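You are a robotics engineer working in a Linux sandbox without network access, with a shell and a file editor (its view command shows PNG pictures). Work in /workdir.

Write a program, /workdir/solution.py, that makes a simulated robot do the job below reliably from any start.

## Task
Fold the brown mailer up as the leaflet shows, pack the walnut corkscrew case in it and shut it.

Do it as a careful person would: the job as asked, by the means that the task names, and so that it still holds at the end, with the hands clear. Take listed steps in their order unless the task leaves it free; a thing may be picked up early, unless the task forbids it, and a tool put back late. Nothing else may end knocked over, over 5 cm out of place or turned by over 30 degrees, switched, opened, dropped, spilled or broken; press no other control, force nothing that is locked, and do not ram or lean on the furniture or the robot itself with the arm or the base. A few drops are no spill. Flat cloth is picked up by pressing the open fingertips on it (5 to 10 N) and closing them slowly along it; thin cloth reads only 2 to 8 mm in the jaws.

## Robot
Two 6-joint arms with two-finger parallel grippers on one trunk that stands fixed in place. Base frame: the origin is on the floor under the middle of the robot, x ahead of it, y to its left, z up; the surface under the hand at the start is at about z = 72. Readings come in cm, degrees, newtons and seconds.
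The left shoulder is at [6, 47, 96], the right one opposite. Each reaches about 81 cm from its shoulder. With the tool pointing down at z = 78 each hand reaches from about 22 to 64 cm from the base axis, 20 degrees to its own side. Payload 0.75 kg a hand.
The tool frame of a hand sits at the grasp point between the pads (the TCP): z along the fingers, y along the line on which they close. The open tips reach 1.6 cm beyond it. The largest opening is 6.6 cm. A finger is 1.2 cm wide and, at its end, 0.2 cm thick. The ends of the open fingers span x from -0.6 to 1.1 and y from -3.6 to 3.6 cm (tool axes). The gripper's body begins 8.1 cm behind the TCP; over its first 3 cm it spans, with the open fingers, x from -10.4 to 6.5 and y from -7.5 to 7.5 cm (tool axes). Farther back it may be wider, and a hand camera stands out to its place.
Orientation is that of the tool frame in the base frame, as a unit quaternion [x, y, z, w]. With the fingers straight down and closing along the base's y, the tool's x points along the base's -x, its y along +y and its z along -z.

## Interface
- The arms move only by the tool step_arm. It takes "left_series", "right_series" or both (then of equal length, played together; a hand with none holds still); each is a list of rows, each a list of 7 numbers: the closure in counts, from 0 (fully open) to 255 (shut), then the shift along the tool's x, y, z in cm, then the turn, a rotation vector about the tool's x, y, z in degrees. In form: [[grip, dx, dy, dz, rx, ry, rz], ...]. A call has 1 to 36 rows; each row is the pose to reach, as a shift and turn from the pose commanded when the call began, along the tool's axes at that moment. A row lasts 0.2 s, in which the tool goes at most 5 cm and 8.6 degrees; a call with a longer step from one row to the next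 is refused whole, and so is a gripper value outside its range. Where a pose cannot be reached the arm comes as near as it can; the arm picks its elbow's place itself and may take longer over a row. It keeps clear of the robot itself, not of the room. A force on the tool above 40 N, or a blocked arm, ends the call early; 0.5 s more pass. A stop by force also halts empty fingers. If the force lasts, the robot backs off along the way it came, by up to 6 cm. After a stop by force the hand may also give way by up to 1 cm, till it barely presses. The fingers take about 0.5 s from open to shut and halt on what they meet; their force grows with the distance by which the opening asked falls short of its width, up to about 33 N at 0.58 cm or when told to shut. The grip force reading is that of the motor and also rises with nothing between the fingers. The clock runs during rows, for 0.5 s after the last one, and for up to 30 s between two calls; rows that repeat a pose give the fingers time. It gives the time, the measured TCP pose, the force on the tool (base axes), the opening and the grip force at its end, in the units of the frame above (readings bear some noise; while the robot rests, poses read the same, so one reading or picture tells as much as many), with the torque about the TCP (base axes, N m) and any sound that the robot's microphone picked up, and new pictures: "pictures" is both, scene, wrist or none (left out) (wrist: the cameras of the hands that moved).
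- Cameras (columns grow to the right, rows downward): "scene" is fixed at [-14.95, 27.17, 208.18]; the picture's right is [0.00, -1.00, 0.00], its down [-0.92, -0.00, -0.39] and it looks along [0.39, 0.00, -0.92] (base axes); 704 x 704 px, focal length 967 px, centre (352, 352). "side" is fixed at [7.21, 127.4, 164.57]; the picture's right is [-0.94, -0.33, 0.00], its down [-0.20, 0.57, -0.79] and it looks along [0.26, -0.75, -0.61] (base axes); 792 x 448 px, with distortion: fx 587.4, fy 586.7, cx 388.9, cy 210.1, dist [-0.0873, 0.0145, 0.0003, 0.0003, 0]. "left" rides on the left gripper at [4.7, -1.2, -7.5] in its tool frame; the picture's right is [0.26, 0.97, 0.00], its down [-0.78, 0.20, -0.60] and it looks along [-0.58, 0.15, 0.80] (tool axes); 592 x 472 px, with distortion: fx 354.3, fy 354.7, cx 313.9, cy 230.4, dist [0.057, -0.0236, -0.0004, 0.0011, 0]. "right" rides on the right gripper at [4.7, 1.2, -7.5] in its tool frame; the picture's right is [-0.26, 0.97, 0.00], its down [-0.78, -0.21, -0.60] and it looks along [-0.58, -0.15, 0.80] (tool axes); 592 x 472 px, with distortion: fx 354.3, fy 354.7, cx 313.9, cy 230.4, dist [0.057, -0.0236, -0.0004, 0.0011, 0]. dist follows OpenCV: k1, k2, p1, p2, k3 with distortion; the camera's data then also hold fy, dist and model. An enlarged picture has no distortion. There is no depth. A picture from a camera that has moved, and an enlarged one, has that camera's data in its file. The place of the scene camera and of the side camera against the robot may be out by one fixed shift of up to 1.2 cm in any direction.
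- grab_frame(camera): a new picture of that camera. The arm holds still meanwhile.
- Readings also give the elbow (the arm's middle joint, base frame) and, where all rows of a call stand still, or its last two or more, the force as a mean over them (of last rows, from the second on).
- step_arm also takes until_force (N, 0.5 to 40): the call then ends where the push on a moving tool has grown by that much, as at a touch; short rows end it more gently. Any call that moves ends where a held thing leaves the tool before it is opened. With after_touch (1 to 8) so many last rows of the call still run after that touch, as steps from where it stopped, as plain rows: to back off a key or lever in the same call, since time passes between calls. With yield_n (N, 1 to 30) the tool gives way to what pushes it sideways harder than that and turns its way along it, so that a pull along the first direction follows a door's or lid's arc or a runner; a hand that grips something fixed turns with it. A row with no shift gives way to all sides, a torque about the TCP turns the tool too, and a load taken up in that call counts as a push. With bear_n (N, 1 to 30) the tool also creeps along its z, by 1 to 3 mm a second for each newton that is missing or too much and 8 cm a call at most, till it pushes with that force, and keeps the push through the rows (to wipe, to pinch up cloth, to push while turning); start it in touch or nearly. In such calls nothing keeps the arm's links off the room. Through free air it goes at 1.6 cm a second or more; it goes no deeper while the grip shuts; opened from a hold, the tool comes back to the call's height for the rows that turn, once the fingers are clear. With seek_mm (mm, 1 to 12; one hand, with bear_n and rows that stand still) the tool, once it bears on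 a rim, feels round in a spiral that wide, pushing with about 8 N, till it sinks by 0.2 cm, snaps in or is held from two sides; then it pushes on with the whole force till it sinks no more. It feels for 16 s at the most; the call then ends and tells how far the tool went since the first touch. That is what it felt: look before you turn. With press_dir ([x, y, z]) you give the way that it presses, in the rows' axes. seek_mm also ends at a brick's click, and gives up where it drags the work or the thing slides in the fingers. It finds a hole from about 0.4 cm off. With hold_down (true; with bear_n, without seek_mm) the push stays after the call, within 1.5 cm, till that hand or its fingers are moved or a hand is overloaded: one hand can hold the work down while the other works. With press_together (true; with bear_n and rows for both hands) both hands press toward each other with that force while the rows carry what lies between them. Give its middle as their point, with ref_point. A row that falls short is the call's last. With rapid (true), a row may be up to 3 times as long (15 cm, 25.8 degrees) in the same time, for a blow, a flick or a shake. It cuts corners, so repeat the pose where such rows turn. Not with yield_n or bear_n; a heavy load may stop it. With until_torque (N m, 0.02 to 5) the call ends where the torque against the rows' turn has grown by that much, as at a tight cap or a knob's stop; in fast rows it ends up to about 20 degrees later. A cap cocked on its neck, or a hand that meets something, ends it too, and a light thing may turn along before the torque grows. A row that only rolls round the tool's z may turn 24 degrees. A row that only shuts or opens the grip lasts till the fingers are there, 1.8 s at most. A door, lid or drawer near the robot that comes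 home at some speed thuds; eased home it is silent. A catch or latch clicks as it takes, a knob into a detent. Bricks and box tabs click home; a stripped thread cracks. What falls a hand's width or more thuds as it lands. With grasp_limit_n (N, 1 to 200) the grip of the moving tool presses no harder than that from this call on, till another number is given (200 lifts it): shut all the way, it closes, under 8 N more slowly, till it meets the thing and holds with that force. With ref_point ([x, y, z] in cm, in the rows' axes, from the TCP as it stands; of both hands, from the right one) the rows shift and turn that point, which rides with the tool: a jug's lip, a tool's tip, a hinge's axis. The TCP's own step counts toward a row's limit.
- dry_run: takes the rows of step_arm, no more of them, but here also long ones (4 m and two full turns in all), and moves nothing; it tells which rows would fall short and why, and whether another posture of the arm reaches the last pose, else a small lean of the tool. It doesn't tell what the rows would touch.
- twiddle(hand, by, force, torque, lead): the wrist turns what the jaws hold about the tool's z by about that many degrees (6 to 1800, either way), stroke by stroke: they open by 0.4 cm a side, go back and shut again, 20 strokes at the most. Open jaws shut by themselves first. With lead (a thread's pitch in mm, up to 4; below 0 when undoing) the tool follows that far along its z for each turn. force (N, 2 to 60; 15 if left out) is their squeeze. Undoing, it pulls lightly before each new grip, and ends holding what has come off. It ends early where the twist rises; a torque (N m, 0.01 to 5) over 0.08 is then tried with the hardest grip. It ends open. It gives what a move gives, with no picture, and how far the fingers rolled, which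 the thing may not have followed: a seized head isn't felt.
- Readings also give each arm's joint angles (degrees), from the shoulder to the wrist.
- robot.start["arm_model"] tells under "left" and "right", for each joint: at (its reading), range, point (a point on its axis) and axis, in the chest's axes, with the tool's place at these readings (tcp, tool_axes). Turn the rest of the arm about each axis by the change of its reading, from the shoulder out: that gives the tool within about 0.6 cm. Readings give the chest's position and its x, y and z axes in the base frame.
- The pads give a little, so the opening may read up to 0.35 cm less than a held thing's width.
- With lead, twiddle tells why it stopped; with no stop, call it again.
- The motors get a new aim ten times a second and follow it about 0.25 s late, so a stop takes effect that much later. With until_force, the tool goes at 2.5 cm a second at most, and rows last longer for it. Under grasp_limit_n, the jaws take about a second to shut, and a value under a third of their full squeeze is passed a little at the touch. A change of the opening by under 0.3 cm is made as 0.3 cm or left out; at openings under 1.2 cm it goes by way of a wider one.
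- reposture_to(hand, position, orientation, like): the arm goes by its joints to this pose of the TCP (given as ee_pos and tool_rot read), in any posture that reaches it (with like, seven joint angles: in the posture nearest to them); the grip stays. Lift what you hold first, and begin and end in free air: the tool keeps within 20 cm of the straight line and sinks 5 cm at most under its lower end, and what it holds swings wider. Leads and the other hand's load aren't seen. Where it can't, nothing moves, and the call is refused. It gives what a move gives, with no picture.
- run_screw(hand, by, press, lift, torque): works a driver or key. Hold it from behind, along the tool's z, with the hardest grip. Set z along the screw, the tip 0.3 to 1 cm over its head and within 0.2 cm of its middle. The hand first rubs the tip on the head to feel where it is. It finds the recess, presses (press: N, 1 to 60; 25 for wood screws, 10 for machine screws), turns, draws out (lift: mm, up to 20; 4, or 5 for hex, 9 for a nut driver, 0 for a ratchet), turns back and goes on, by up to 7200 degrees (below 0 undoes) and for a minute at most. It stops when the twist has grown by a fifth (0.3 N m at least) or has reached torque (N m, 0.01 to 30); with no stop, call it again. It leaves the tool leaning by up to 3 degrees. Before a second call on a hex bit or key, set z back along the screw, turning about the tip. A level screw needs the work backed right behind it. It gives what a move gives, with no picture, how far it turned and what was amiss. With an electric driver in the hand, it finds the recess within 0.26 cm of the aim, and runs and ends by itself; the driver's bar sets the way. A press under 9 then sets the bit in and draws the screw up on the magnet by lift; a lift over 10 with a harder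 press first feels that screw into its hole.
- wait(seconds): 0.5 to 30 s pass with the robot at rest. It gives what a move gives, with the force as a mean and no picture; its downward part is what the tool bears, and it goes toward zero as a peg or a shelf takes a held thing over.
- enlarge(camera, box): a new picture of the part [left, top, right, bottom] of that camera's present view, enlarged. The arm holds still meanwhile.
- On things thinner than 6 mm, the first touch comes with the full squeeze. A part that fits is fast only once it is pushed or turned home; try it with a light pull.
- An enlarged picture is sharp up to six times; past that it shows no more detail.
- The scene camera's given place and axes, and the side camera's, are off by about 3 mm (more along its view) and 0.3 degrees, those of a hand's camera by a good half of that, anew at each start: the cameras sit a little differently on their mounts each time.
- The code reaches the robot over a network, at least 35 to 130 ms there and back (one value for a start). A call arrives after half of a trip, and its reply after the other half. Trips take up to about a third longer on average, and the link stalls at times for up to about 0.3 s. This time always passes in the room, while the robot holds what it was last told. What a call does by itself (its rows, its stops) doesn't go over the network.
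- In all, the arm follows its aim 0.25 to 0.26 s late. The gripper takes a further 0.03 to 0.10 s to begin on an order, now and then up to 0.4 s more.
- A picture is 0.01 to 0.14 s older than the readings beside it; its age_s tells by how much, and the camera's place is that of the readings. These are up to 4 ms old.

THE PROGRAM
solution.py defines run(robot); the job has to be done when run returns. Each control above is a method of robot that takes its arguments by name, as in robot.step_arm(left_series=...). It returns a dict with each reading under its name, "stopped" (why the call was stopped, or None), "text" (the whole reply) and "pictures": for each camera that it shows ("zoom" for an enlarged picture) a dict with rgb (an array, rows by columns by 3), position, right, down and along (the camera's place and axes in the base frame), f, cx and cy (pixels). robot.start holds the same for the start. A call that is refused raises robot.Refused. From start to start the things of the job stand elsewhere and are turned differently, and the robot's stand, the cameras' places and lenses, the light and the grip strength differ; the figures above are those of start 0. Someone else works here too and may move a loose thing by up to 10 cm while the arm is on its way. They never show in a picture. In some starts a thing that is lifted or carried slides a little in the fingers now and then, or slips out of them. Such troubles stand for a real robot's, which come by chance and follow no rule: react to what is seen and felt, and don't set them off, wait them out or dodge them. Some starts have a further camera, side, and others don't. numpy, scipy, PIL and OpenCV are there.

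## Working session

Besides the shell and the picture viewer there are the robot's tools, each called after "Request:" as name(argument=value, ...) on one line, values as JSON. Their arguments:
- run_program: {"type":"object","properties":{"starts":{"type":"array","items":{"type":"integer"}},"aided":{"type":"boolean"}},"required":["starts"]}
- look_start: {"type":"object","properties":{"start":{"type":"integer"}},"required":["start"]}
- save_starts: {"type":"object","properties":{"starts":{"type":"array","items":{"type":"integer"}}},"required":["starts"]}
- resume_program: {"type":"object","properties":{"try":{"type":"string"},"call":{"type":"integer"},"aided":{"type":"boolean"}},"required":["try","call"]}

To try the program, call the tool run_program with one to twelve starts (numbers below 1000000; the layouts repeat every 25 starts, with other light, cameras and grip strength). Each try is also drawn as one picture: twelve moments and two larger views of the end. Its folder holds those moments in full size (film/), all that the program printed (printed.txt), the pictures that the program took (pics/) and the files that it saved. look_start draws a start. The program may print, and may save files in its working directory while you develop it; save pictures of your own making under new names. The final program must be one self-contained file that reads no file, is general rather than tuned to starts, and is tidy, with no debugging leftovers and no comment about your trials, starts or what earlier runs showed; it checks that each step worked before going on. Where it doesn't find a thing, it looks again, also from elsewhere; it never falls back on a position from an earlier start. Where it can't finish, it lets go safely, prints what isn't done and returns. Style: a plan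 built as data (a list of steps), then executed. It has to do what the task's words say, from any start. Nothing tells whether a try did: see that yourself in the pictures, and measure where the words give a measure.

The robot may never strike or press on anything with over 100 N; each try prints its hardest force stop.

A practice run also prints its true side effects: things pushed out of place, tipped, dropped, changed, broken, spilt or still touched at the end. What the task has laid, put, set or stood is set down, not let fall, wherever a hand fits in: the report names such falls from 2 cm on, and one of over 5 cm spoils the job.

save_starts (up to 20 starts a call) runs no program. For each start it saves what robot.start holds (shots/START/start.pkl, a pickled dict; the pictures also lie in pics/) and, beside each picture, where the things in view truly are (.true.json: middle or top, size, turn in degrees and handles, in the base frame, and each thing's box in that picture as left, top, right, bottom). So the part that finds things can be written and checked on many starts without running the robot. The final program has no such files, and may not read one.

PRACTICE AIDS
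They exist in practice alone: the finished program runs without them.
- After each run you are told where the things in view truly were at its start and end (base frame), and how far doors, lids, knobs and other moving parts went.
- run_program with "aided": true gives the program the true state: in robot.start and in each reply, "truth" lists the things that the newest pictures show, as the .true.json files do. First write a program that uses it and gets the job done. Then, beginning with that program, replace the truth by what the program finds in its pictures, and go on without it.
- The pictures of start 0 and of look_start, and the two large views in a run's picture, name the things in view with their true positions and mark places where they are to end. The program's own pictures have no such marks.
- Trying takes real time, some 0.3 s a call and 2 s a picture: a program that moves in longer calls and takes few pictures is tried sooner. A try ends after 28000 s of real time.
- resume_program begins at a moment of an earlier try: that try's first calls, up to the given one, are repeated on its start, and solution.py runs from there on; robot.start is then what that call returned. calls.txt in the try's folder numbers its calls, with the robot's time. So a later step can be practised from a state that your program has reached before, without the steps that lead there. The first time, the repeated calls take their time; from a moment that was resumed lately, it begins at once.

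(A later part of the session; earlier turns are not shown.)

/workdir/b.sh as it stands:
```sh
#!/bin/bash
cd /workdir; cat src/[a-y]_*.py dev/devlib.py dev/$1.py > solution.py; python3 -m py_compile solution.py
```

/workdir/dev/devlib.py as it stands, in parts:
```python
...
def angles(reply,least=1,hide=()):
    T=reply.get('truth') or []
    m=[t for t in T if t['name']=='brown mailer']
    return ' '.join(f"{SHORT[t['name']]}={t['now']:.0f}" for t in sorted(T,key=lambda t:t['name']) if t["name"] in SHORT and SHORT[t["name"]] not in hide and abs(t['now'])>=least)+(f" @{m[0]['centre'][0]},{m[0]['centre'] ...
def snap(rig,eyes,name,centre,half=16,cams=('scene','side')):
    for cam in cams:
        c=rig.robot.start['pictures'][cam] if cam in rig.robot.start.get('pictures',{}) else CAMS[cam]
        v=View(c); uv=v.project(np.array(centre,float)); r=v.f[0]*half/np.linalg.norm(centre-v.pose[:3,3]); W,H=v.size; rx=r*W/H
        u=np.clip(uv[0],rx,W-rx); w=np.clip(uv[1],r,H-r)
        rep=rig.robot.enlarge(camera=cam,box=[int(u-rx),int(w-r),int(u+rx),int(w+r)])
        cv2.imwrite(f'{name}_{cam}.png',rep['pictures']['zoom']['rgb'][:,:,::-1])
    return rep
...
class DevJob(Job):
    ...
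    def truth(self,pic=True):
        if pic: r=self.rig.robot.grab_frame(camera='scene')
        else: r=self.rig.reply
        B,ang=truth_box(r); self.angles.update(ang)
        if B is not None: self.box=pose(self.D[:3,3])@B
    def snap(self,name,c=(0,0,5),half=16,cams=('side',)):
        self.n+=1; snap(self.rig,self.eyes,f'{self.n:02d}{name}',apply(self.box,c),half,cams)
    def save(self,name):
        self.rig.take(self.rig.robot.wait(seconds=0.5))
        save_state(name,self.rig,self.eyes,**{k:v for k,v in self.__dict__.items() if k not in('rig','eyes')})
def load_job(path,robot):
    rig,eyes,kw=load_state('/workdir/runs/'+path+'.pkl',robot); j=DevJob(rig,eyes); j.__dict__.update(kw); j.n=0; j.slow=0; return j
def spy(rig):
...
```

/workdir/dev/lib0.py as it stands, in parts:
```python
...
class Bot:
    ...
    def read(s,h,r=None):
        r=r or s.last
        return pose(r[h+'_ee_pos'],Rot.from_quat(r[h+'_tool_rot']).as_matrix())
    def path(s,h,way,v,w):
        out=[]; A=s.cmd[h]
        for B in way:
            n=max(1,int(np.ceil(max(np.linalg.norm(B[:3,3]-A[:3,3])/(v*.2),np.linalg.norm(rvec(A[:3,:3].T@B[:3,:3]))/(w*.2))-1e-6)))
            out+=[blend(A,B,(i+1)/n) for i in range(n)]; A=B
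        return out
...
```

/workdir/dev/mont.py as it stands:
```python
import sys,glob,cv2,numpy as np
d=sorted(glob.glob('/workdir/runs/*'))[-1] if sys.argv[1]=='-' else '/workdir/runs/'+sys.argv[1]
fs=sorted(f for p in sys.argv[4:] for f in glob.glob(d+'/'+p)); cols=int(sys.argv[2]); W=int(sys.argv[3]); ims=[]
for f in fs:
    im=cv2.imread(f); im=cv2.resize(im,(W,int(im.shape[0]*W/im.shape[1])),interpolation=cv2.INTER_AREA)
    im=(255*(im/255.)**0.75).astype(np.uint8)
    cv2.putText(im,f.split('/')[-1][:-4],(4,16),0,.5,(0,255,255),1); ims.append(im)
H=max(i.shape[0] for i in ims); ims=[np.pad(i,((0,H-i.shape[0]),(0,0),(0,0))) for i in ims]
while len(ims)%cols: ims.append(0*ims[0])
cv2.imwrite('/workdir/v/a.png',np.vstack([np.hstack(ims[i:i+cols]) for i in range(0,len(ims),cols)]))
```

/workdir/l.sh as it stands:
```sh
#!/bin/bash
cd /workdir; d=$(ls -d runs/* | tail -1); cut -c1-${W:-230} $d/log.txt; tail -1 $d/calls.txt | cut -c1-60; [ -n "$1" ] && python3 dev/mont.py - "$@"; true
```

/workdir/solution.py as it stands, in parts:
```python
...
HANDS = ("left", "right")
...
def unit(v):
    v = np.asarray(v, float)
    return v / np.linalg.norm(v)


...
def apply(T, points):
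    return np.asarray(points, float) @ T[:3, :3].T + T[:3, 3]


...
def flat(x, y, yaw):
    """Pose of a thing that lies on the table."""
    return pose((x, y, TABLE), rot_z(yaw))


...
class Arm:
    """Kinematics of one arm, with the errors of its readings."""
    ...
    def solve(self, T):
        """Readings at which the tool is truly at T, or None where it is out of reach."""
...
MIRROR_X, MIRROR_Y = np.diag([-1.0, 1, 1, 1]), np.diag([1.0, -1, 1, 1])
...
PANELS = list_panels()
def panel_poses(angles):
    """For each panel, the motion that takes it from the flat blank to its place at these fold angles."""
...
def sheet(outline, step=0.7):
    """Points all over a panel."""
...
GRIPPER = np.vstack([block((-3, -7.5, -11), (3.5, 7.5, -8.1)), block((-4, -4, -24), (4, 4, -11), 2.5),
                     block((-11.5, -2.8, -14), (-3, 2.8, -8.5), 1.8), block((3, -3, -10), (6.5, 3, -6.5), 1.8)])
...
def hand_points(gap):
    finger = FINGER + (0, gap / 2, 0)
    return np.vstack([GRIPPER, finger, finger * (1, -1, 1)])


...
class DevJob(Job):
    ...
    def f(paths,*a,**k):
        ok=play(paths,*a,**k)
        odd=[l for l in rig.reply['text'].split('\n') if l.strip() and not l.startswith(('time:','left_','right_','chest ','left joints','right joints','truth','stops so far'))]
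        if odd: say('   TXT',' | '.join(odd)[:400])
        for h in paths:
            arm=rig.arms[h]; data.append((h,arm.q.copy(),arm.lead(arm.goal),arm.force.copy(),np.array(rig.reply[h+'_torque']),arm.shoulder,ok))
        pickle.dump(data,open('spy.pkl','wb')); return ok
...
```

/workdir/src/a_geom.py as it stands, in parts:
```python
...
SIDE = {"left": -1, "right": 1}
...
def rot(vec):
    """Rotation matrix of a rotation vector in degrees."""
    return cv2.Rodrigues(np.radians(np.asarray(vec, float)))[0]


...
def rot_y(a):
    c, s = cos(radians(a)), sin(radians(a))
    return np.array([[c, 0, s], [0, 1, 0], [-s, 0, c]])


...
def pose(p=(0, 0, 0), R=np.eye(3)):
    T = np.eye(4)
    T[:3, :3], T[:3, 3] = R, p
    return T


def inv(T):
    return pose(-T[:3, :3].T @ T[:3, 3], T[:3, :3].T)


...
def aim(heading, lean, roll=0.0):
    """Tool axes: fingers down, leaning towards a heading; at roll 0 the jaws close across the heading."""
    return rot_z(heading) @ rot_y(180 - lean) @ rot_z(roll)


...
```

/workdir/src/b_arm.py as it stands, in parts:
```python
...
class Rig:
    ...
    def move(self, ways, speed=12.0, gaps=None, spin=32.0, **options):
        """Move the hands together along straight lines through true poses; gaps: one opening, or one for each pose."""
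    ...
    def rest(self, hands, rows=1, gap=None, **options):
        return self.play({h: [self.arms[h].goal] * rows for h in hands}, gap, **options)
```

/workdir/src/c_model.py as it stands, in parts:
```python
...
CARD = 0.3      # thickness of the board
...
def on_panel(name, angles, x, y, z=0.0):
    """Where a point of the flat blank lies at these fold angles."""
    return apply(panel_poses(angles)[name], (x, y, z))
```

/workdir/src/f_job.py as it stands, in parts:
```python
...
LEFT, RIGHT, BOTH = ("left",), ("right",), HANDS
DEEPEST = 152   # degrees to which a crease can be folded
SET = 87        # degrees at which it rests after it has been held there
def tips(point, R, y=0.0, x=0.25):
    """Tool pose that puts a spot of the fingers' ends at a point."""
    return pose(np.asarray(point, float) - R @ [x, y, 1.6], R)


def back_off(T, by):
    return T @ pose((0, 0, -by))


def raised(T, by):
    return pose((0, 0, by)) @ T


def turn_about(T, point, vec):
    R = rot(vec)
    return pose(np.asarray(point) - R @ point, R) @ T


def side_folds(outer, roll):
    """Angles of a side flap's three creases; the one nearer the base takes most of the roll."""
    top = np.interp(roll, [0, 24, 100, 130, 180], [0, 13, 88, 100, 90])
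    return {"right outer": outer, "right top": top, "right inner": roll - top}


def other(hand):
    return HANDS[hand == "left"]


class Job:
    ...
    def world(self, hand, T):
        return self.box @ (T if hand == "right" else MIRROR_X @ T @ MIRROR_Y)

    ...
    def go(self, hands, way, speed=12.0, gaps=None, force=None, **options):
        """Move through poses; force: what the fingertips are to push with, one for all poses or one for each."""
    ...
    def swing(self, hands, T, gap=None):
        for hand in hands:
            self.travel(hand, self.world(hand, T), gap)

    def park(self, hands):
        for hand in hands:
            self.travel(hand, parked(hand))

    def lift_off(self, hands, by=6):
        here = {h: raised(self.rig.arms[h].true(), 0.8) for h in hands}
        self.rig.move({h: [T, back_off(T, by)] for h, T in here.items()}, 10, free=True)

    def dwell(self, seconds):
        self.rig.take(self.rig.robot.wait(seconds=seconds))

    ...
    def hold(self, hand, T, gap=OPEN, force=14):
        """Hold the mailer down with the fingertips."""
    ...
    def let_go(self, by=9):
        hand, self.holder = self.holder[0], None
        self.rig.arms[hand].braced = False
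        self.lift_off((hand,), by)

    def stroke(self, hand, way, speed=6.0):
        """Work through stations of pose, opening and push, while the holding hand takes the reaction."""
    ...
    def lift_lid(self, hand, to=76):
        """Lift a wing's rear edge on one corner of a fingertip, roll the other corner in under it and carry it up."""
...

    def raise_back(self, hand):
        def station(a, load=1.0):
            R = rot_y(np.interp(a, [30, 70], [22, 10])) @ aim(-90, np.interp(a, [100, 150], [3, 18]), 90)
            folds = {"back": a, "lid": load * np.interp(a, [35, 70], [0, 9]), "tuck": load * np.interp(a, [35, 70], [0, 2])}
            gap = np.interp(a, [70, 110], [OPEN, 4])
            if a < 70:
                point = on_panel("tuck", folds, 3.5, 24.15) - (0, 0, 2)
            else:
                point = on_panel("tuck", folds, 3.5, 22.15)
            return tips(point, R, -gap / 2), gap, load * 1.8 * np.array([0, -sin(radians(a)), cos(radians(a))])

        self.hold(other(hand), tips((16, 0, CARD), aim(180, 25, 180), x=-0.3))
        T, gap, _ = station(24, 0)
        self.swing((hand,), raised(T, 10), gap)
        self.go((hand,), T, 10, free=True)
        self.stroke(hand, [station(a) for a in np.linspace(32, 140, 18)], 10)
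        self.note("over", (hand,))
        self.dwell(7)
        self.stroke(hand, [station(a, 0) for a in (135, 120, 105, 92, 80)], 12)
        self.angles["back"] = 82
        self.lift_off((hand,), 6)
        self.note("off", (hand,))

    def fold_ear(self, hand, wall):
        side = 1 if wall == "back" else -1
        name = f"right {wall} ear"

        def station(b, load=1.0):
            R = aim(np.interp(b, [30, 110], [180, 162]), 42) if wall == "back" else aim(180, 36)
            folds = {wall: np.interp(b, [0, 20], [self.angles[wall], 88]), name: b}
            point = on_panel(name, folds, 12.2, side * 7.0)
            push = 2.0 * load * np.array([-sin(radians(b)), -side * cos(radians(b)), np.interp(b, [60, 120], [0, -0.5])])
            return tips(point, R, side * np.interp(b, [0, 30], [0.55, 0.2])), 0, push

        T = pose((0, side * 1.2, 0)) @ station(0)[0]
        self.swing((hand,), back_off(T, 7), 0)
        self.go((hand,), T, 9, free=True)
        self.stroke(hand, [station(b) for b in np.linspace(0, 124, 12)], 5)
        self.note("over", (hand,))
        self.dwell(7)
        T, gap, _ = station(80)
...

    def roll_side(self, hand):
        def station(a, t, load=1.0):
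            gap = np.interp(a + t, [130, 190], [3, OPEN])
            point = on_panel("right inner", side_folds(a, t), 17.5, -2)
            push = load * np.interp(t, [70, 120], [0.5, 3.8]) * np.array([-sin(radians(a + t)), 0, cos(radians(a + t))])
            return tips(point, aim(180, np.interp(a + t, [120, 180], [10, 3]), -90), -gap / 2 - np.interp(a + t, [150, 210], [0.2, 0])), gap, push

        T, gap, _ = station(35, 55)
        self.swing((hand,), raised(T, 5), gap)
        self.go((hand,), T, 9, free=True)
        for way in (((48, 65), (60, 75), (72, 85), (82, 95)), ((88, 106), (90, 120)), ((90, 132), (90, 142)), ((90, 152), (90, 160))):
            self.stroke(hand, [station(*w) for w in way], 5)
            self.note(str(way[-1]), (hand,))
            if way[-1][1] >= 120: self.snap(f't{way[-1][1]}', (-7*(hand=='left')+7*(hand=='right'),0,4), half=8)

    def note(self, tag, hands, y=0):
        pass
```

```bash
cd /workdir && cp src/f_job.py dev/f_job_046.py && python3 - <<'E'
import re
s=open('src/f_job.py').read()
a=s.index('    def raise_back(self, hand):'); b=s.index('    def roll_side(self, hand):')
new='''    def raise_back(self, hand):
        """Push the lid over from behind, sliding towards its crease so that the back wall takes the bend."""
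        R = rot((-22, 0, 0)) @ aim(180, 32)

        def station(a, load=1.0):
            folds = {"back": a, "lid": load * np.interp(a, [38, 65, 110, 140], [0, 8, 8, 5])}
            x, y = np.interp(a, [112, 138], [8.2, 6.3]), np.interp(a, [112, 138], [16.6, 12.2])
            point = on_panel("lid", folds, 9.6, 18.63) - (1.4, 0, 2) if a < 80 else on_panel("lid", folds, x, y)
            push = np.interp(a, [38, 60, 130, 145], [0, 26, 26, 36]) / (y - 5.15)
            return tips(point, R, -0.2), 0, load * push * np.array([0, -sin(radians(a)), cos(radians(a))])

        self.hold(other(hand), tips((16, 0, CARD), aim(180, 25, 180), x=-0.3))
        T = station(self.angles["back"] - 12, 0)[0]
        self.swing((hand,), back_off(T, 8), 0)
        self.go((hand,), T, 10, free=True)
        self.stroke(hand, [station(a) for a in np.linspace(self.angles["back"], 110, 9)], 10)
        self.note("upright", (hand,))
        self.stroke(hand, [station(a) for a in np.linspace(116, DEEPEST, 8)], 7)
        self.note("over", (hand,))
        self.dwell(7)
        self.stroke(hand, [station(a, 0) for a in (140, 130, 120, 110, 95, 82, 74)], 12)
        self.angles["back"] = SET
        self.lift_off((hand,), 6)
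        self.note("off", (hand,))

    def grip_front(self, hand, force=10):
        """Take the front wall by its faces and hold the mailer down by it."""
        T = tips((3.2, -5.15, 2.3), aim(180, 30))
        self.swing((hand,), raised(T, 5), 3)
        self.go((hand,), T, 9, free=True)
        self.rig.rest((hand,), 3, 0)
        self.go((hand,), [T, T], 3, force=[(0, 0, -3), (0, 0, -force)])
        self.holder = (hand, self.world(hand, T), force)
        self.rig.arms[hand].braced = True
        self.note("gripped", (hand,))

    def release_front(self):
        (hand, T, _), self.holder = self.holder, None
        self.rig.arms[hand].braced = False
        self.rig.move({hand: [T, T, T, raised(T, 6)]}, 9, [0, 2.5, 2.5, 2.5], free=True)

    def fold_ear(self, hand, wall):
        side = 1 if wall == "back" else -1
        name = f"right {wall} ear"

        def station(b, load=1.0):
            R = aim(np.interp(b, [30, 100, 150], [180, 164, 140] if wall == "back" else [180, 176, 176]), 42)
            folds = {wall: np.interp(b, [0, 20], [self.angles[wall], 90]), name: b}
            point = on_panel(name, folds, 12.0, side * np.interp(b, [90, 140], [7.2, 7.7]))
            push = 2.0 * load * np.array([-sin(radians(b)), -side * cos(radians(b)), np.interp(b, [60, 120], [0, -0.5])])
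            return tips(point, R, side * np.interp(b, [0, 30], [0.55, 0.2]), np.interp(b, [60, 140], [-0.2, 0.25])), 0, push

        T = pose((0, side * 1.2, 0)) @ station(0)[0]
        self.swing((hand,), back_off(T, 7), 0)
        self.go((hand,), T, 9, free=True)
        self.stroke(hand, [station(b) for b in np.linspace(0, 148, 14)], 5)
        self.note("over", (hand,))
        self.dwell(7)
        T, gap, _ = station(78)
        self.stroke(hand, [station(b, 0) for b in (135, 115, 95, 78)] + [(back_off(raised(T, 1), 7), gap, (0, 0, 0))], 9)
        self.angles[f"{hand} {wall} ear"] = SET
        self.note("off", (hand,))

    def lift_side(self, hand):
        """Tilt the mailer by its front wall, put the fingers under the side flap's edge and carry it up."""
        def station(a, t, load=1.0):
            R = aim(np.interp(a, [40, 90], [180, 168]), 42)
            folds, slope = side_folds(a, t), a + t
            point = on_panel("right inner", folds, 18.97, -2.2) + 2.2 * (rot_y(14.6) @ R[:, 2]) * np.array([1, 0, 1])
            if slope > 63:
                point = on_panel("right inner", folds, 16.8, -2.2)
            push = load * 2.0 * np.array([-sin(radians(slope)), 0, cos(radians(slope))])
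            return tips(point, R, 0, -0.3), 2.0, push

        helper, held, force = self.holder
        s, far = SIDE[hand], 9.0 if self.angles[other(hand) + " outer"] > 60 else 19.0
        tilt = degrees(3.6 / (19 + far))
        tilted = self.box @ turn_about(inv(self.box) @ held, (-s * far, 0, 0), (0, -s * tilt, 0))
        T, gap, _ = station(12, 8)
        self.swing((hand,), pose((4, 0, 6)) @ T, gap)
        self.rig.move({helper: [held, tilted]}, 3)
        self.note("tilted", (helper,)); self.snap("tilted", (s * 8, 0, 3), 14)
        self.go((hand,), [pose((3, 0, 0)) @ T, T], 8, free=True)
        self.note("under", (hand,))
        self.stroke(hand, [station(13, 10), station(15, 12)], 2)
        self.note("down", (hand,))
        self.stroke(hand, [station(a, np.interp(a, [15, 40], [12, 14])) for a in (22, 30, 40, 50, 60, 70, 80, 88)], 6)
        self.note("up", (hand,))
        self.stroke(hand, [station(90, t) for t in (30, 50, 70)], 6)
        self.note("over", (hand,)); self.snap("over", (s * 8, 0, 3), 10)
        self.dwell(4)
        self.stroke(hand, [station(a, t, 0) for a, t in ((80, 55), (65, 45), (50, 35), (38, 28))], 9)
        self.angles.update({hand + " outer": 48, hand + " top": 35})
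        self.lift_off((hand,), 4)
        self.note("off", (hand,))

'''
open('src/f_job.py','w').write(s[:a]+new+s[b:])
E
cat > dev/e22.py <<'E'
ASIDE=pose((24,-1,16),aim(180,25,0))
def run(robot):
    j=load_job('037_start2/s3',robot); rig=j.rig; spy(rig); j.truth(); j.angles['front']=88
    j.park(RIGHT)
    j.lift_lid('left'); j.let_go()
    j.truth()
    j.raise_back('left'); j.let_go()
    j.swing(LEFT,ASIDE); j.truth(); j.save('s4')
    for hand in ('left','right'):
        j.swing((hand,),ASIDE); j.truth()
        j.grip_front(other(hand))
        j.fold_ear(hand,'front')
        j.fold_ear(hand,'back')
        if hand=='left': j.release_front()
    j.save('s5')
    j.lift_side('right'); j.save('s6')
E
./b.sh e22 && python3 dev/fake.py
```

```text
held    r[ 63  56  67 -11  53 -113] low=5.9 plat=4.8 card=2.1(front) fing=1.2(front)
lifted  l[ 38 58 53  6 76 -53] hh=4.3 low=5.9 plat=5.3 fing=0.2(left wing) Hcard=2.7
rolled  l[ 30 46 84 44 46 -75] hh=5.2 low=6.0 fing=0.1(left wing) Hcard=2.7
past    l[ 30 37 90 41 47 -71] low=5.9 fing=0.1(left wing) Hcard=2.7
up      l[ 42 26 94 13 57 -49] hh=3.1 low=5.9 plat=5.8 HH=2.7 card=4.2 fing=0.0(left wing) Hcard=1.6(lid)
off     l[ 31 39 69 13 69 -48] hh=3.5 low=5.9 plat=5.3 HH=4.7 card=4.9 fing=0.2(left wing) Hcard=2.7
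held    r[ 40 38 109 48 27 85] low=3.8 plat=4.4 card=2.9 fing=1.5(front)
upright l[ 34 29 103 46 58 -84] low=3.8 card=4.0 fing=0.0(left wing) Hcard=1.6(right wing)
over    l[ 38 39 103 53 50 -92] low=3.9 card=4.4 fing=0.1(left wing) Hcard=1.6(right wing)
off     l[ 24 34 79 38 76 -77] low=3.8 card=4.1 fing=0.0(left wing) Hcard=1.6(right wing)
gripped r[ 56 41 98 47 25 -77] low=4.6 q5=24.4 card=1.8(right front ear) fing=0.1(front)
over    l[ 46  32 124 111  28 -152] hh=2.7 low=3.7 plat=3.6 q5=24.3 HH=1.9 card=0.7(left wing) fing=0.2(front) Hcard=0.0(front)
off     l[ 32  17 135  89  34 -142] hh=3.4 low=3.8 q5=24.8 HH=2.3 card=0.7(left wing) fing=0.8(front) Hcard=0.0(front)
FAILED the left hand cannot reach [36.9 10.7 76. ]Traceback (most recent call last):
  File "/workdir/dev/fake.py", line 62, in stroke
    INS.append(1); _stroke(j,hand,way,*a,**k); INS.clear()
                   ~~~~~~~^^^^^^^^^^^^^^^^^^^
  File "/workdir/solution.py", line 788, in stroke
    ways = {hand: [self.rig.arms[hand].loaded(self.world(hand, T), F) for (T, _, _), F in zip(way, pushes)]}
                   ~~~~~~~~~~~~~~~~~~~~~~~~~~^^^^^^^^^^^^^^^^^^^^^^^^
  File "/workdir/solution.py", line 151, in loaded
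    q = self.reach(T)
  File "/workdir/solution.py", line 187, in reach
    raise Failed(f"the {self.hand} hand cannot reach {np.round(T[:3, 3], 1)}")
solution.Failed: the left hand cannot reach [36.9 10.7 76. ]
```

```bash
cd /workdir && cat > dev/opt.py <<'E'
"""orientation search for a list of stations: best(stations,...) ; station=(point,folds,gap,y,x)"""
import sys,pickle,numpy as np,itertools
sys.path.insert(0,'/workdir')
from solution import *
from scipy.spatial import cKDTree
ST=pickle.load(open('/workdir/shots/2/start.pkl','rb'))
ARMS={h:Arm(h,ST) for h in HANDS}
BOXES=[flat(34.5,4.5,-88),flat(33.5,6.5,-85),flat(35.5,3,-91)]
SH={n:sheet(p[3],0.35) for n,p in PANELS.items()}
def cards(folds,extra=None):
    PP=panel_poses(folds); P=np.vstack([apply(PP[n],g) for n,g in SH.items()])
    return P if extra is None else np.vstack([P,extra])
FIN=np.array([(.25+sx*min(.55+.26*d,2.5),t*min(.2+.36*d,2.8),1.6-d) for d in np.arange(0,9.7,.5) for sx in(-1,-.5,0,.5,1) for t in(0,.5,1)])
def fingers(gap,skip=1.2,side=0):
    A=FIN+(0,gap/2,0); B=A*(1,-1,1); k=FIN[:,2]<1.6-skip
    return np.vstack([A[k] if side>=0 else A,B[k] if side<=0 else B])
def joints(T,hands=HANDS):
    lim=q5=reach=99; out={}
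    for h in hands:
        a=ARMS[h]
        for B in BOXES:
            W=B@(T if h=='right' else MIRROR_X@T@MIRROR_Y); q=a.solve(W)
            if q is None: return None
            out.setdefault(h,q)
            lim=min(lim,(q-a.range[:,0])[3:].min(),(a.range[:,1]-q)[3:].min()); q5=min(q5,abs(q[4]))
            reach=min(reach,a.upper+a.fore-0.8-np.linalg.norm(W[:3,3]-a.tool*W[:3,2]-a.shoulder))
    return lim,q5,reach,out
def judge(T,tree,gap,side=0,skip=1.2,hold=None,hands=HANDS):
    J=joints(T,hands)
    if J is None: return None
    b=apply(T,GRIPPER); f=apply(T,fingers(gap,skip,side)); w=apply(BOXES[1],b)
    return dict(lim=J[0],q5=J[1],reach=J[2],body=tree.query(b,distance_upper_bound=5)[0].min(),fing=tree.query(f,distance_upper_bound=5)[0].min(),low=b[:,2].min(),
      plat=np.hypot(np.maximum(w[:,0]-15,0),np.maximum(w[:,2]-88,0)).min(),hh=9 if hold is None else hold.query(np.vstack([b,f]),distance_upper_bound=9)[0].min()),J[3]
NEED=dict(lim=12,q5=15,reach=1.0,body=1.2,fing=0.4,low=1.2,plat=3,hh=2)
def best(stations,H=range(90,271,10),L=range(0,61,6),Ro=range(-180,180,15),hold=None,n=6,skip=1.2,hands=HANDS,extra=None,need={},make=aim):
    need={**NEED,**need}
    trees=[cKDTree(cards(s[1],extra)) for s in stations]; hold=None if hold is None else cKDTree(apply(MIRROR_X@hold[0]@MIRROR_Y,hand_points(hold[1]))); res=[]
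    for h,l,r in itertools.product(H,L,Ro):
        R=make(h,l,r); m={}
        for (p,_,gap,y,x),tree in zip(stations,trees):
            o=judge(tips(p,R,y,x),tree,gap,np.sign(y) if gap>1 else 0,skip,hold,hands)
            if o is None: m=None; break
            m={k:min(v,m.get(k,99)) for k,v in o[0].items()}
            if min(m[k]/need[k] for k in m)<0.3: m=None; break
        if m: sc=sorted(m[k]/need[k] for k in m); res.append((min(sc[0],1.6)+0.1*min(sc[1],2),(h,l,r),m,o[1]))
    res.sort(key=lambda t:-t[0])
    for sc,o,m,q in res[:n]: print(f'{sc:.2f}',o,*[f'{k}={v:.1f}' for k,v in m.items() if v<2*need[k]],*[h[0]+str(np.round(v[3:]).astype(int).tolist()) for h,v in q.items()])
    return res
E
cat > /tmp/o1.py <<'E'
import sys; sys.path.insert(0,'/workdir/dev')
from opt import *
print(ARMS['left'].range.tolist())
hold=(tips((3.2,-5.15,2.3),aim(180,30)),0.3)
def ear(wall,b,W=88):
    s=1 if wall=='back' else -1; n=f'right {wall} ear'; f={'front':90,'back':86,wall:W,n:b}
    if wall=='back': f['right front ear']=88
    return (on_panel(n,f,12.0,s*7.3,-0.35),f,0,0,0.25)
for wall,W in (('back',85),('front',90)):
  for bs in ((0,40),(80,110),(130,148)):
    print(wall,bs); best([ear(wall,b,W) for b in bs],range(100,221,10),range(18,61,6),range(-90,91,15),hold,4,need=dict(fing=0.25))
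E
time python3 /tmp/o1.py
```

```text
[[-175.0, 175.0], [-104.0, 70.0], [2.0, 178.0], [-175.0, 175.0], [-105.0, 126.0], [-175.0, 175.0]]
back (0, 40)
1.80 (220, 54, 0) low=2.0 l[55, 71, -140] r[56, 75, -128]
1.74 (220, 54, -90) body=2.1 fing=0.4 low=1.9 l[55, 71, 129] r[56, 74, 141]
1.74 (220, 54, 90) body=2.1 fing=0.4 low=1.9 l[55, 72, -50] r[56, 75, -38]
1.74 (220, 48, 45) body=1.9 fing=0.4 l[52, 67, -92] r[51, 71, -80]
back (80, 110)
1.79 (160, 54, -90) body=2.1 low=2.2 plat=6.0 l[144, 42, 100] r[141, 32, 109]
1.79 (160, 54, 90) body=2.1 low=2.2 l[143, 42, -80] r[140, 32, -70]
1.79 (170, 54, 90) body=2.1 low=2.2 l[124, 43, -72] r[119, 36, -60]
1.76 (160, 54, 45) body=1.9 low=2.1 l[143, 42, -124] r[140, 32, -115]
back (130, 148)
1.51 (160, 54, 90) q5=28.3 body=1.6 low=2.1 l[142, 39, -77] r[137, 30, -66]
1.27 (160, 54, 75) q5=28.3 body=1.4 low=1.7 l[142, 39, -92] r[137, 30, -81]
1.25 (120, 42, 90) lim=13.4 q5=18.9 body=1.6 plat=4.0 hh=2.8 l[-120, 23, -125] r[-91, 20, -156]
1.12 (160, 48, 90) q5=20.8 body=1.2 l[136, 30, -70] r[126, 21, -54]
front (0, 40)
1.29 (160, 42, 60) lim=15.8 q5=20.0 fing=0.3 plat=5.1 l[145, 30, -108] r[137, 21, -95]
1.17 (170, 42, 90) q5=24.7 fing=0.3 l[124, 32, -71] r[114, 25, -53]
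1.16 (160, 54, 45) lim=14.5 fing=0.3 low=1.8 plat=3.6 l[150, 51, -133] r[150, 40, -126]
1.14 (170, 48, 90) fing=0.2 l[129, 41, -79] r[125, 33, -66]
front (80, 110)
1.80 (170, 48, 90) q5=28.2 l[128, 36, -73] r[120, 29, -57]
1.80 (180, 48, 15) body=2.4 l[109, 38, -140] r[100, 33, -123]
1.79 (180, 48, 90) body=1.9 l[109, 39, -65] r[100, 34, -48]
1.79 (170, 48, 15) lim=19.8 q5=28.0 l[128, 36, -147] r[120, 28, -132]
front (130, 148)
1.30 (180, 54, 15) lim=22.0 body=1.4 fing=0.4 low=1.5 l[118, 45, -147] r[112, 38, -133]
1.22 (180, 54, -75) body=1.3 fing=0.3 low=1.5 plat=4.8 l[119, 45, 122] r[113, 38, 136]
1.05 (180, 54, 30) body=1.1 fing=0.4 low=1.5 l[118, 45, -132] r[112, 38, -118]
0.89 (180, 54, -60) lim=19.3 body=1.3 fing=0.2 low=1.4 plat=5.2 l[119, 45, 137] r[113, 38, 151]
real	0m18.423s
user	0m18.438s
sys	0m0.080s
```

```bash
cd /workdir && cat >> dev/opt.py <<'E'
def show(tag,station,R,hold=None,skip=1.2,hands=HANDS,extra=None):
    p,f,gap,y,x=station; hold=None if hold is None else cKDTree(apply(MIRROR_X@hold[0]@MIRROR_Y,hand_points(hold[1])))
    o=judge(tips(p,R,y,x),cKDTree(cards(f,extra)),gap,np.sign(y) if gap>1 else 0,skip,hold,hands)
    print(tag,'none' if o is None else ' '.join([f'{k}={v:.1f}' for k,v in o[0].items() if v<1.6*NEED[k]]+[h[0]+str(np.round(v[3:]).astype(int).tolist()) for h,v in o[1].items()]))
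E
cat > /tmp/o1.py <<'E'
import sys; sys.path.insert(0,'/workdir/dev')
from opt import *
hold=(tips((3.2,-5.15,2.3),aim(180,30)),0.3)
def ear(wall,b,W=88):
    s=1 if wall=='back' else -1; n=f'right {wall} ear'; f={'front':90,'back':86,wall:W,n:b}
    if wall=='back': f['right front ear']=88
    return (on_panel(n,f,12.0,s*7.3,-0.5),f,0,0,0.25)
for b,h in ((0,190),(40,180),(80,168),(110,162),(130,160),(148,158)): show(('back',b,h),ear('back',b,85),aim(h,53,90),hold)
for r in (90,15):
  for b,h in ((0,166),(40,170),(80,174),(110,178),(130,180),(148,182)): show(('front',r,b,h),ear('front',b,90),aim(h,53,r),hold)
E
python3 /tmp/o1.py
```

```text
('back', 0, 190) fing=0.2 l[80, 53, -55] r[78, 51, -42]
('back', 40, 180) fing=0.5 l[99, 47, -64] r[95, 43, -51]
('back', 80, 168) l[124, 43, -74] r[121, 35, -62]
('back', 110, 162) l[138, 41, -77] r[134, 32, -67]
('back', 130, 160) fing=0.6 l[142, 39, -78] r[138, 30, -67]
('back', 148, 158) body=1.8 fing=0.6 l[146, 38, -78] r[141, 28, -68]
('front', 90, 0, 166) fing=0.1 l[144, 52, -89] r[144, 41, -80]
('front', 90, 40, 170) l[131, 48, -84] r[130, 40, -73]
('front', 90, 80, 174) l[123, 46, -77] r[119, 38, -65]
('front', 90, 110, 178) l[117, 45, -72] r[111, 38, -59]
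('front', 90, 130, 180) body=1.5 fing=0.6 l[115, 44, -71] r[109, 38, -56]
('front', 90, 148, 182) body=0.3 fing=0.3 l[113, 44, -70] r[107, 38, -55]
('front', 15, 0, 166) lim=7.7 fing=0.2 low=1.7 plat=4.1 l[144, 52, -164] r[144, 41, -155]
('front', 15, 40, 170) lim=11.4 low=1.7 l[132, 48, -159] r[130, 40, -148]
('front', 15, 80, 174) lim=17.2 low=1.7 l[123, 46, -152] r[119, 38, -139]
('front', 15, 110, 178) body=1.6 low=1.7 l[117, 44, -147] r[112, 38, -133]
('front', 15, 130, 180) body=1.6 low=1.7 l[115, 44, -146] r[109, 38, -131]
('front', 15, 148, 182) body=1.0 fing=0.6 low=1.7 l[114, 44, -144] r[107, 38, -130]
```

```bash
cd /workdir && python3 - <<'E'
s=open('src/f_job.py').read()
a=s.index('    def fold_ear(self, hand, wall):'); b=s.index('    def lift_side(self, hand):')
new='''    def fold_ear(self, hand, wall):
        name = f"right {wall} ear"

        def station(b, load=1.0):
            folds = {wall: np.interp(b, [0, 20, 100, 140], [self.angles[wall], 90, 90, 90 if wall == "front" else 86]), name: b}
            push = -2.0 * load * panel_poses(folds)[name][:3, 2] * [-1, -1, 0] - (0, 0, np.interp(b, [60, 120], [0, 0.5]))
            if wall == "back":
                R = aim(np.interp(b, [0, 80, 148], [192, 168, 158]), 53, 90)
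                return tips(on_panel(name, folds, 12.0, 7.3), R, 0, np.interp(b, [0, 60, 120], [1.0, 0.6, -0.3])), 0, push
            point = on_panel(name, folds, 12.0, -7.3)
            gap = float(np.clip(point[1] + 7.2, 1.5, 5.5))
            return tips(point, aim(180, 36), gap / 2 + np.interp(b, [0, 40, 110], [0.6, 0.2, 0]), np.interp(b, [20, 60], [0.25, -0.2])), gap, push

        T, gap, push = station(0)
        T = pose(-1.2 * unit(push)) @ T
        self.swing((hand,), back_off(T, 7), gap)
        self.go((hand,), T, 9, free=True)
        self.stroke(hand, [station(b) for b in np.linspace(0, 148, 14)], 5)
        self.note("over", (hand,))
        self.dwell(7)
        T, gap, _ = station(80)
        self.stroke(hand, [station(b, 0) for b in (135, 115, 95, 80)] + [(back_off(raised(T, 1), 7), gap, (0, 0, 0))], 9)
        self.angles[f"{hand} {wall} ear"] = SET
        self.note("off", (hand,))

'''
open('src/f_job.py','w').write(s[:a]+new+s[b:])
E
./b.sh e22 && python3 dev/fake.py | tail -n +11; python3 - <<'E'
import sys; sys.path.insert(0,'/workdir')
from solution import *
np.set_printoptions(precision=2,suppress=True)
for r in (0,90): print(r,aim(180,36,r).T)
for w in ('front','back'): print(w,panel_poses({w:90,f'right {w} ear':90})[f'right {w} ear'][:3,2])
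E
```

```text
gripped r[ 56 41 98 47 25 -77] low=4.6 q5=24.4 card=1.8(right front ear) fing=0.1(front)
over    l[ 44  34 116  83  26 -129] hh=1.4 low=4.8 plat=5.8 q5=24.3 HH=0.5 card=0.1(left wing) fing=0.0(left wing) Hcard=0.0(front)
off     l[ 31  19 125  64  34 -119] hh=2.0 low=4.9 q5=24.8 HH=1.2 card=0.1(left wing) fing=0.1(left back ear) Hcard=0.0(front)
over    l[ 42 38 123 148 38 -85] hh=5.9 low=2.0 q5=24.3 HH=5.9 card=1.6(left wing) fing=0.1(left front ear) Hcard=0.1(front)
off     l[ 26 24 138 116 44 -76] low=2.1 q5=24.8 card=1.9(left wing) fing=0.2(left front ear) Hcard=0.1(front)
gripped l[ 52  33 115  61  20 -100] low=5.4 q5=20.0 card=2.4(right front ear) fing=0.1(front)
over    r[ 49  41  99  67  28 -102] hh=1.1 low=4.8 plat=5.9 q5=19.6 HH=0.5 card=0.1(right wing) fing=0.1(right wing) Hcard=0.0(front)
off     r[ 38  27 108  58  35 -101] hh=1.5 low=4.8 q5=19.8 HH=1.2 card=0.1(right wing) fing=0.1(right back ear) Hcard=0.0(front)
over    r[ 47 43 107 139 28 -65] low=2.0 plat=6.0 q5=19.5 HH=5.9 card=1.6(right wing) fing=0.1(right front ear) Hcard=0.1(front)
off     r[ 34 30 122 110 38 -57] low=2.1 q5=20.0 card=1.9(right wing) fing=0.2(right front ear) Hcard=0.1(front)
tilted  l[ 50  30 118  82  22 -121] low=5.7 q5=20.0 card=2.8 fing=0.1(front)
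under   r[ 34  36 120  93  35 -143] low=3.0
down    r[ 34  34 120  91  35 -141] low=3.1 q5=20.0 fing=2.5 Hcard=0.1(front)
up      r[ 48  27 115  91  22 -116] low=4.6 q5=20.0 card=5.3 fing=1.7(right top) Hcard=0.1(front)
over    r[ 50  32 111  94  20 -117] hh=4.5 low=5.4 q5=19.7 HH=3.9 card=2.7 fing=0.9(right top) Hcard=0.1(front)
off     r[ 33  22 122  76  37 -122] hh=5.6 low=5.4 q5=20.0 HH=5.9 card=4.0 fing=1.3(right top) Hcard=0.1(front)
0 [[ 0.81 -0.   -0.59]
 [-0.   -1.    0.  ]
 [-0.59  0.   -0.81]]
90 [[-0.   -1.   -0.  ]
 [-0.81  0.    0.59]
 [-0.59  0.   -0.81]]
front [-1.  0.  0.]
back [-1. -0.  0.]
```

```bash
cd /workdir && python3 - <<'E'
s=open('src/f_job.py').read()
s=s.replace("push = -2.0 * load * panel_poses(folds)[name][:3, 2] * [-1, -1, 0] - (0","push = 2.0 * load * panel_poses(folds)[name][:3, 2] - (0")
s=s.replace("aim(180, 36), gap / 2 + np.interp(b, [0, 40, 110], [0.6, 0.2, 0])","aim(180, 36), -gap / 2 - np.interp(b, [0, 40, 110], [0.6, 0.2, 0])")
s=s.replace("tips((3.2, -5.15, 2.3), aim(180, 30))","tips((4.0, -5.15, 2.7), aim(180, 36))")
open('src/f_job.py','w').write(s)
E
./b.sh e22 && python3 dev/fake.py | tail -n +11 | head -10
```

```text
gripped r[ 54  39 104  69  23 -101] low=4.6 q5=23.0 card=2.0(right front ear) fing=0.1(right front ear)
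over    l[ 49  31 123  96  24 -138] hh=3.1 low=4.5 plat=2.8 q5=22.6 HH=2.9 card=2.7 fing=1.2(left front ear) Hcard=0.0(front)
off     l[ 37  14 134  75  29 -125] hh=3.8 low=4.6 q5=23.0 HH=3.4 card=2.7 fing=2.0(front) Hcard=0.0(front)
over    l[ 42 38 123 148 38 -85] low=2.0 q5=22.5 card=1.6(left wing) fing=0.1(left front ear) Hcard=0.2(front)
off     l[ 26 24 138 116 44 -76] low=2.1 q5=23.0 card=1.9(left wing) fing=0.2(left front ear) Hcard=0.2(front)
gripped l[ 50  32 120  89  21 -130] low=4.8 q5=21.5 card=2.5(right front ear) fing=0.0(front)
over    r[ 53  38 107  76  24 -109] hh=2.9 low=4.8 plat=5.6 q5=21.2 HH=2.9 card=2.7 fing=0.1(right front ear) Hcard=0.0(front)
off     r[ 43  22 119  66  30 -106] hh=3.7 low=4.8 q5=21.5 HH=3.4 card=2.7 fing=2.0(front) Hcard=0.0(front)
over    r[ 47 43 107 139 28 -65] low=2.0 plat=5.9 q5=21.1 card=1.6(right wing) fing=0.1(right front ear) Hcard=0.2(front)
off     r[ 34 30 122 110 38 -57] low=2.1 q5=21.5 card=1.9(right wing) fing=0.2(right front ear) Hcard=0.2(front)
```

```bash
cd /workdir && python3 - <<'E'
s=open('dev/e22.py').read()
s=s.replace("""        j.fold_ear(hand,'front')
        j.fold_ear(hand,'back')""","""        j.fold_ear(hand,'back')
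        j.fold_ear(hand,'front')""")
open('dev/e22.py','w').write(s)
E
./b.sh e22 && python3 dev/fake.py | tail -n +12 | head -4
```

```text
over    l[ 42 38 123 148 38 -85] low=2.0 q5=22.5 card=0.4(left front ear) fing=1.3(left back ear) Hcard=0.2(front)
off     l[ 26 24 138 116 44 -76] low=2.1 q5=23.0 card=0.9(left front ear) fing=2.5 Hcard=0.2(front)
over    l[ 49  31 123  96  24 -138] hh=3.1 low=4.5 plat=2.8 q5=22.6 HH=2.9 card=2.7 fing=1.2(left front ear) Hcard=0.0(front)
off     l[ 37  14 134  75  29 -125] hh=3.8 low=4.6 q5=23.0 HH=3.4 card=2.7 fing=1.5(left back ear) Hcard=0.0(front)
```

Request:
resume_program(try="037_start2", call=73, aided=true)

```text
start 2: the program crashed; ended at 233 s after 40 calls; force stops 0; side effects: mailer front is still touched; picture: runs/047_start2/film.png
truly, at the start (base frame, cm): brown mailer middle [29.2, 1.5, 72.1], turned -78.0 degrees; walnut corkscrew case middle [58.2, -10.7, 73.4], turned 57.0 degrees; brown mailer inside top [29.6, 1.6, 72.3], turned -78.0 degrees; brown mailer right inner wall middle [32.7, -14.8, 72.1], turned to 0.0 degrees (shut 90.0, open 0.0); brown mailer right wall top middle [32.1, -12.2, 72.1], turned to 0.0 degrees (shut 90.0, open 0.0); brown mailer left lid wing middle [42.0, 13.9, 72.1], turned to 0.0 degrees (shut 90.0, open 0.0); brown mailer left back ear middle [34.2, 13.5, 72.1], turned to 0.0 degrees (shut 90.0, open 0.0); brown mailer right outer wall middle [31.6, -9.5, 72.1], turned to -0.0 degrees (shut 90.0, open 0.0); brown mailer right back ear middle [38.7, -7.4, 72.1], turned to 0.0 degrees (shut 90.0, open 0.0); brown mailer lid middle [43.8, 4.6, 72.1], turned to -0.0 degrees (shut 90.0, open 0.0); brown mailer back wall middle [36.6, 3.1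, 72.1], turned to -0.0 degrees (shut 90.0, open 0.0); brown mailer tuck flap middle [50.7, 6.1, 72.1], turned to 0.0 degrees (shut 90.0, open 0.0); brown mailer left outer wall middle [26.9, 12.5, 72.1], turned to -0.0 degrees (shut 90.0, open 0.0); brown mailer right front ear middle [24.2, -10.5, 72.1], turned to -0.0 degrees (shut 90.0, open 0.0); brown mailer right lid wing middle [45.9, -4.5, 72.1], turned to 0.0 degrees (shut 90.0, open 0.0); brown mailer left wall top middle [26.3, 15.2, 72.1], turned to -0.0 degrees (shut 90.0, open 0.0)
truly, at the end (base frame, cm): brown mailer middle [30.1, 3.9, 72.2], turned -70.0 degrees; walnut corkscrew case middle [58.2, -10.7, 73.4], turned 57.0 degrees; brown mailer inside top [30.5, 4.0, 72.3], turned -70.0 degrees; brown mailer left back ear middle [33.2, 16.3, 73.4], turned to -2.1 degrees (shut 90.0, open 0.0); brown mailer front wall middle [25.2, 2.1, 74.5], turned to 88.5 degrees (shut 90.0, open 0.0); brown mailer right front ear middle [28.2, -8.1, 74.4], turned to -15.9 degrees (shut 90.0, open 0.0); brown mailer left lid wing middle [39.4, 17.1, 78.0], turned to 1.3 degrees (shut 90.0, open 0.0); brown mailer left wall top middle [25.4, 17.0, 72.2], turned to 0.4 degrees (shut 90.0, open 0.0); brown mailer left outer wall middle [26.4, 14.5, 72.2], turned to 0.1 degrees (shut 90.0, open 0.0); brown mailer left inner wall middle [24.5, 19.5, 72.2], turned to -0.0 degrees (shut 90.0, open 0.0); brown mailer right outer wall middle [33.9, -6.7, 72.2], turned to 0.1 degrees (shut 90.0, open 0.0); brown mailer right wall top middle [34.8, -9.3, 72.2], turned to -0.4 degrees (shut 90.0, open 0.0); brown mailer right inner wall middle [35.7, -11.8, 72.2], turned to 0.3 degrees (shut 90.0, open 0.0); brown mailer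 back wall middle [36.8, 6.3, 73.6], turned to 35.4 degrees (shut 90.0, open 0.0); brown mailer right back ear middle [40.3, -3.9, 73.5], turned to 1.4 degrees (shut 90.0, open 0.0); brown mailer left front ear middle [21.1, 11.9, 74.4], turned to -15.9 degrees (shut 90.0, open 0.0)
truly, parts that move: brown mailer right inner wall turns from 90 (shut) to 0 (open) degrees: 0 at the start, 0 to 4 on the way, 0.3 at the end; brown mailer right wall top turns from 90 (shut) to 0 (open) degrees: 0 at the start, -0.7 to 4.3 on the way, -0.4 at the end; brown mailer left lid wing turns from 90 (shut) to 0 (open) degrees: 0 at the start, 0 to 8.4 on the way, 1.3 at the end; brown mailer left back ear turns from 90 (shut) to 0 (open) degrees: 0 at the start, -3.7 to 0.4 on the way, -2.1 at the end; brown mailer right outer wall turns from 90 (shut) to 0 (open) degrees: -0 at the start, -0.1 to 2.9 on the way, 0.1 at the end; brown mailer right back ear turns from 90 (shut) to 0 (open) degrees: 0 at the start, 0 to 2 on the way, 1.4 at the end; brown mailer lid turns from 90 (shut) to 0 (open) degrees: -0 at the start, -0 to 13.5 on the way, 0.7 at the end; brown mailer back wall turns from 90 (shut) to 0 (open) degrees: -0 at the start, -0 to 90.1 on the way, 35.4 at the end
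Traceback (most recent call last):
  File "solution.py", line 1098, in run
    j.fold_ear(hand,'back')
    ~~~~~~~~~~^^^^^^^^^^^^^
  File "solution.py", line 939, in fold_ear
    self.stroke(hand, [station(b) for b in np.linspace(0, 148, 14)], 5)
    ~~~~~~~~~~~^^^^^^^^^^^^^^^^^^^^^^^^^^^^^^^^^^^^^^^^^^^^^^^^^^^^^^^^
  File "solution.py", line 788, in stroke
    ways = {hand: [self.rig.arms[hand].loaded(self.world(hand, T), F) for (T, _, _), F in zip(way, pushes)]}
                   ~~~~~~~~~~~~~~~~~~~~~~~~~~^^^^^^^^^^^^^^^^^^^^^^^^
  File "solution.py", line 151, in loaded
    q = self.reach(T)
  File "solution.py", line 187, in reach
    raise Failed(f"the {self.hand} hand cannot reach {np.round(T[:3, 3], 1)}")
<run_path>.Failed: the left hand cannot reach [28.3 14.  75.3]
```

```bash
cd /workdir && ./l.sh | tail -n +6
```

```text
175s off H(-0.0 -0.2 -0.1) F15 B=39 F=88 lfe=-16 rfe=-16 @34.7,4.1 -86 t0  
190s held R miss(0.3 -0.1 -0.2) g6.6 F18 B=38 F=88 rfe=-16 @34.7,4.0 -86 t0  
197s upright L miss(-0.2 -0.2 -0.1) g0.0 F12 H(0.2 0.1 -0.2) F15 B=90 lid=6 rfe=-16 @31.5,4.2 -75 t0  
199s over L miss(-0.6 0.6 1.1) g0.0 F38 H(0.2 0.1 -0.2) F16 B=90 lw=3 rfe=-16 @30.2,4.0 -70 t0  
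210s off H(0.2 0.1 -0.2) F19 B=45 F=88 rfe=-16 @30.1,4.0 -70 t0  
saved s4 t 215.7
228s gripped R miss(0.0 0.1 -0.1) g0.2 F12 B=44 F=88 lfe=-16 rfe=-16 @30.1,3.9 -70 t0  
113 232.9 s step_arm
```

View /workdir/runs/047_start2/film.png

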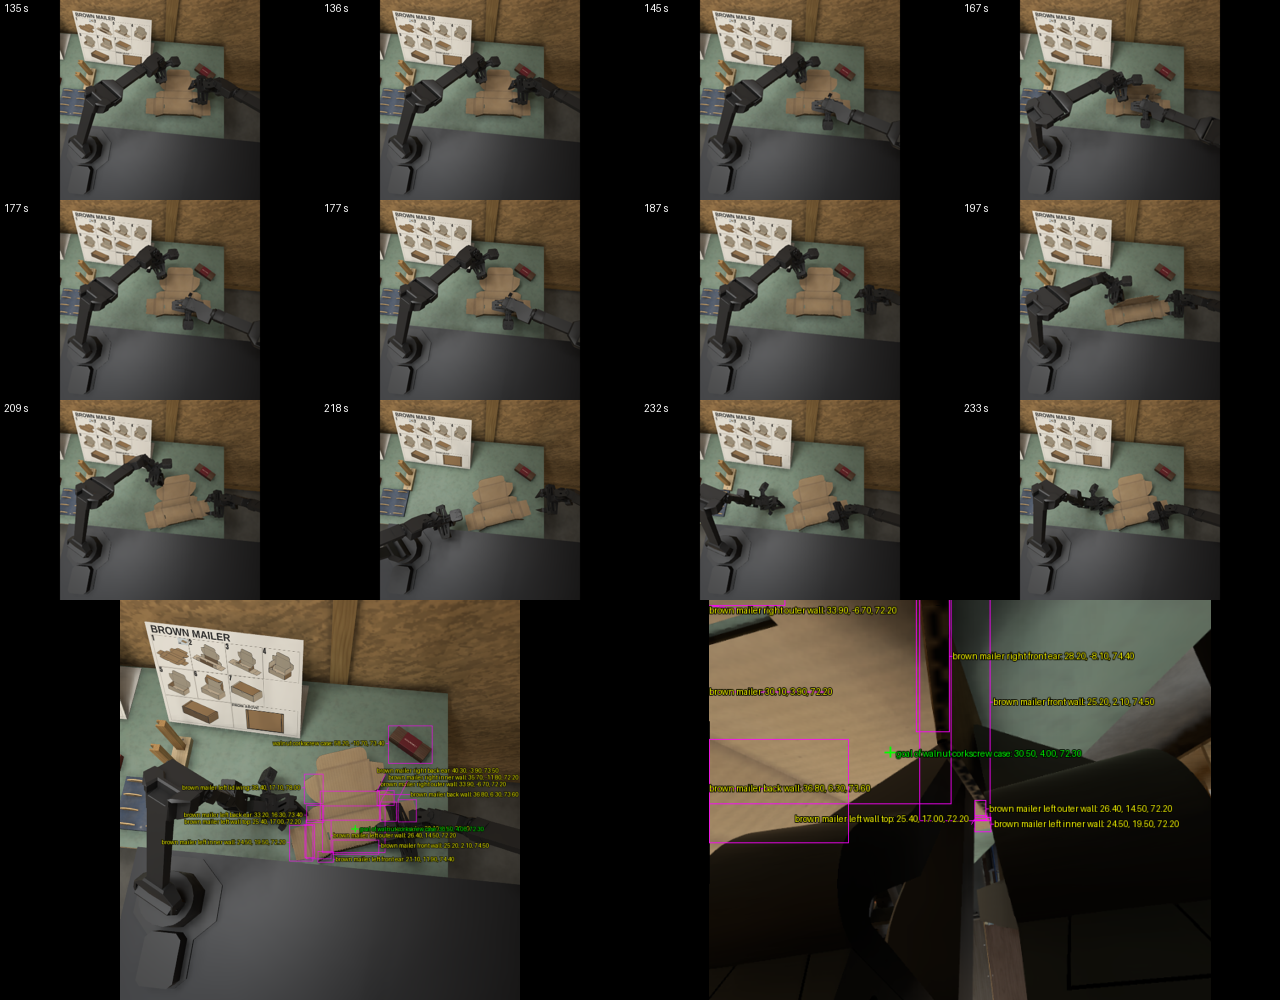

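```bash
cd /workdir && python3 - <<'E'
s=open('src/f_job.py').read()
a=s.index('        R = rot((-22, 0, 0)) @ aim(180, 32)'); b=s.index('        self.hold(other(hand), tips((16, 0, CARD)')
new='''        def station(a, load=1.0):
            R = rot((-np.interp(a, [38, 90, 130], [14, 20, 24]), 0, 0)) @ aim(180, np.interp(a, [38, 100], [45, 25]))
            folds = {"back": a, "lid": load * np.interp(a, [38, 65, 115, 140], [0, 10, 10, 5])}
            x, y = np.interp(a, [80, 130], [3, 0.5]), np.interp(a, [114, 138], [22, 12.2])
            point = on_panel("lid", folds, 4.8, 24.15) - (1.8, 0, 2) if a < 80 else on_panel("lid", folds, x, y)
            push = np.interp(a, [38, 60, 130, 145], [0, 26, 26, 36]) / (y - 5.15)
            return tips(point, R, -0.2), 0, load * push * np.array([0, -sin(radians(a)), cos(radians(a))])

'''
s=s[:a]+new+s[b:]
s=s.replace("tips((16, 0, CARD), aim(180, 25, 180), x=-0.3))\n        T = station(self.angles[\"back\"] - 12, 0)[0]\n        self.swing((hand,), back_off(T, 8), 0)","tips((15.3, 0, CARD), aim(180, 25, 180), x=-0.3))\n        T = pose((0, 1.3, 0)) @ station(self.angles[\"back\"], 0)[0]\n        self.swing((hand,), back_off(T, 8), 0)")
s=s.replace("(140, 130, 120, 110, 95, 82, 74)","(140, 130, 120, 110, 95, 81)")
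open('src/f_job.py','w').write(s)
E
sed -i "s/    j.truth()$/    j.swing(LEFT,ASIDE); j.truth(); j.save('s3b')/" dev/e22.py; ./b.sh e22 && python3 dev/fake.py | sed -n 7,10p
```

```text
held    r[ 41 38 108 47 27 87] low=3.8 plat=4.4 card=2.9 fing=1.5(front)
upright l[ 45 29 88 35 65 -61] low=3.8 card=4.5 fing=0.0(tuck) Hcard=0.9(right wing)
over    l[ 44 46 85 40 57 -71] low=3.9 card=3.7 fing=0.1(tuck) Hcard=0.9(right wing)
off     l[ 30 32 70 35 79 -66] low=3.8 card=3.4 fing=0.0(tuck) Hcard=0.9(right wing)
```

```bash
cd /workdir && sed -i 's/tips((15.3, 0, CARD)/tips((15.8, 0, CARD)/' src/f_job.py && ./b.sh e22
```

```text
(no output)
```

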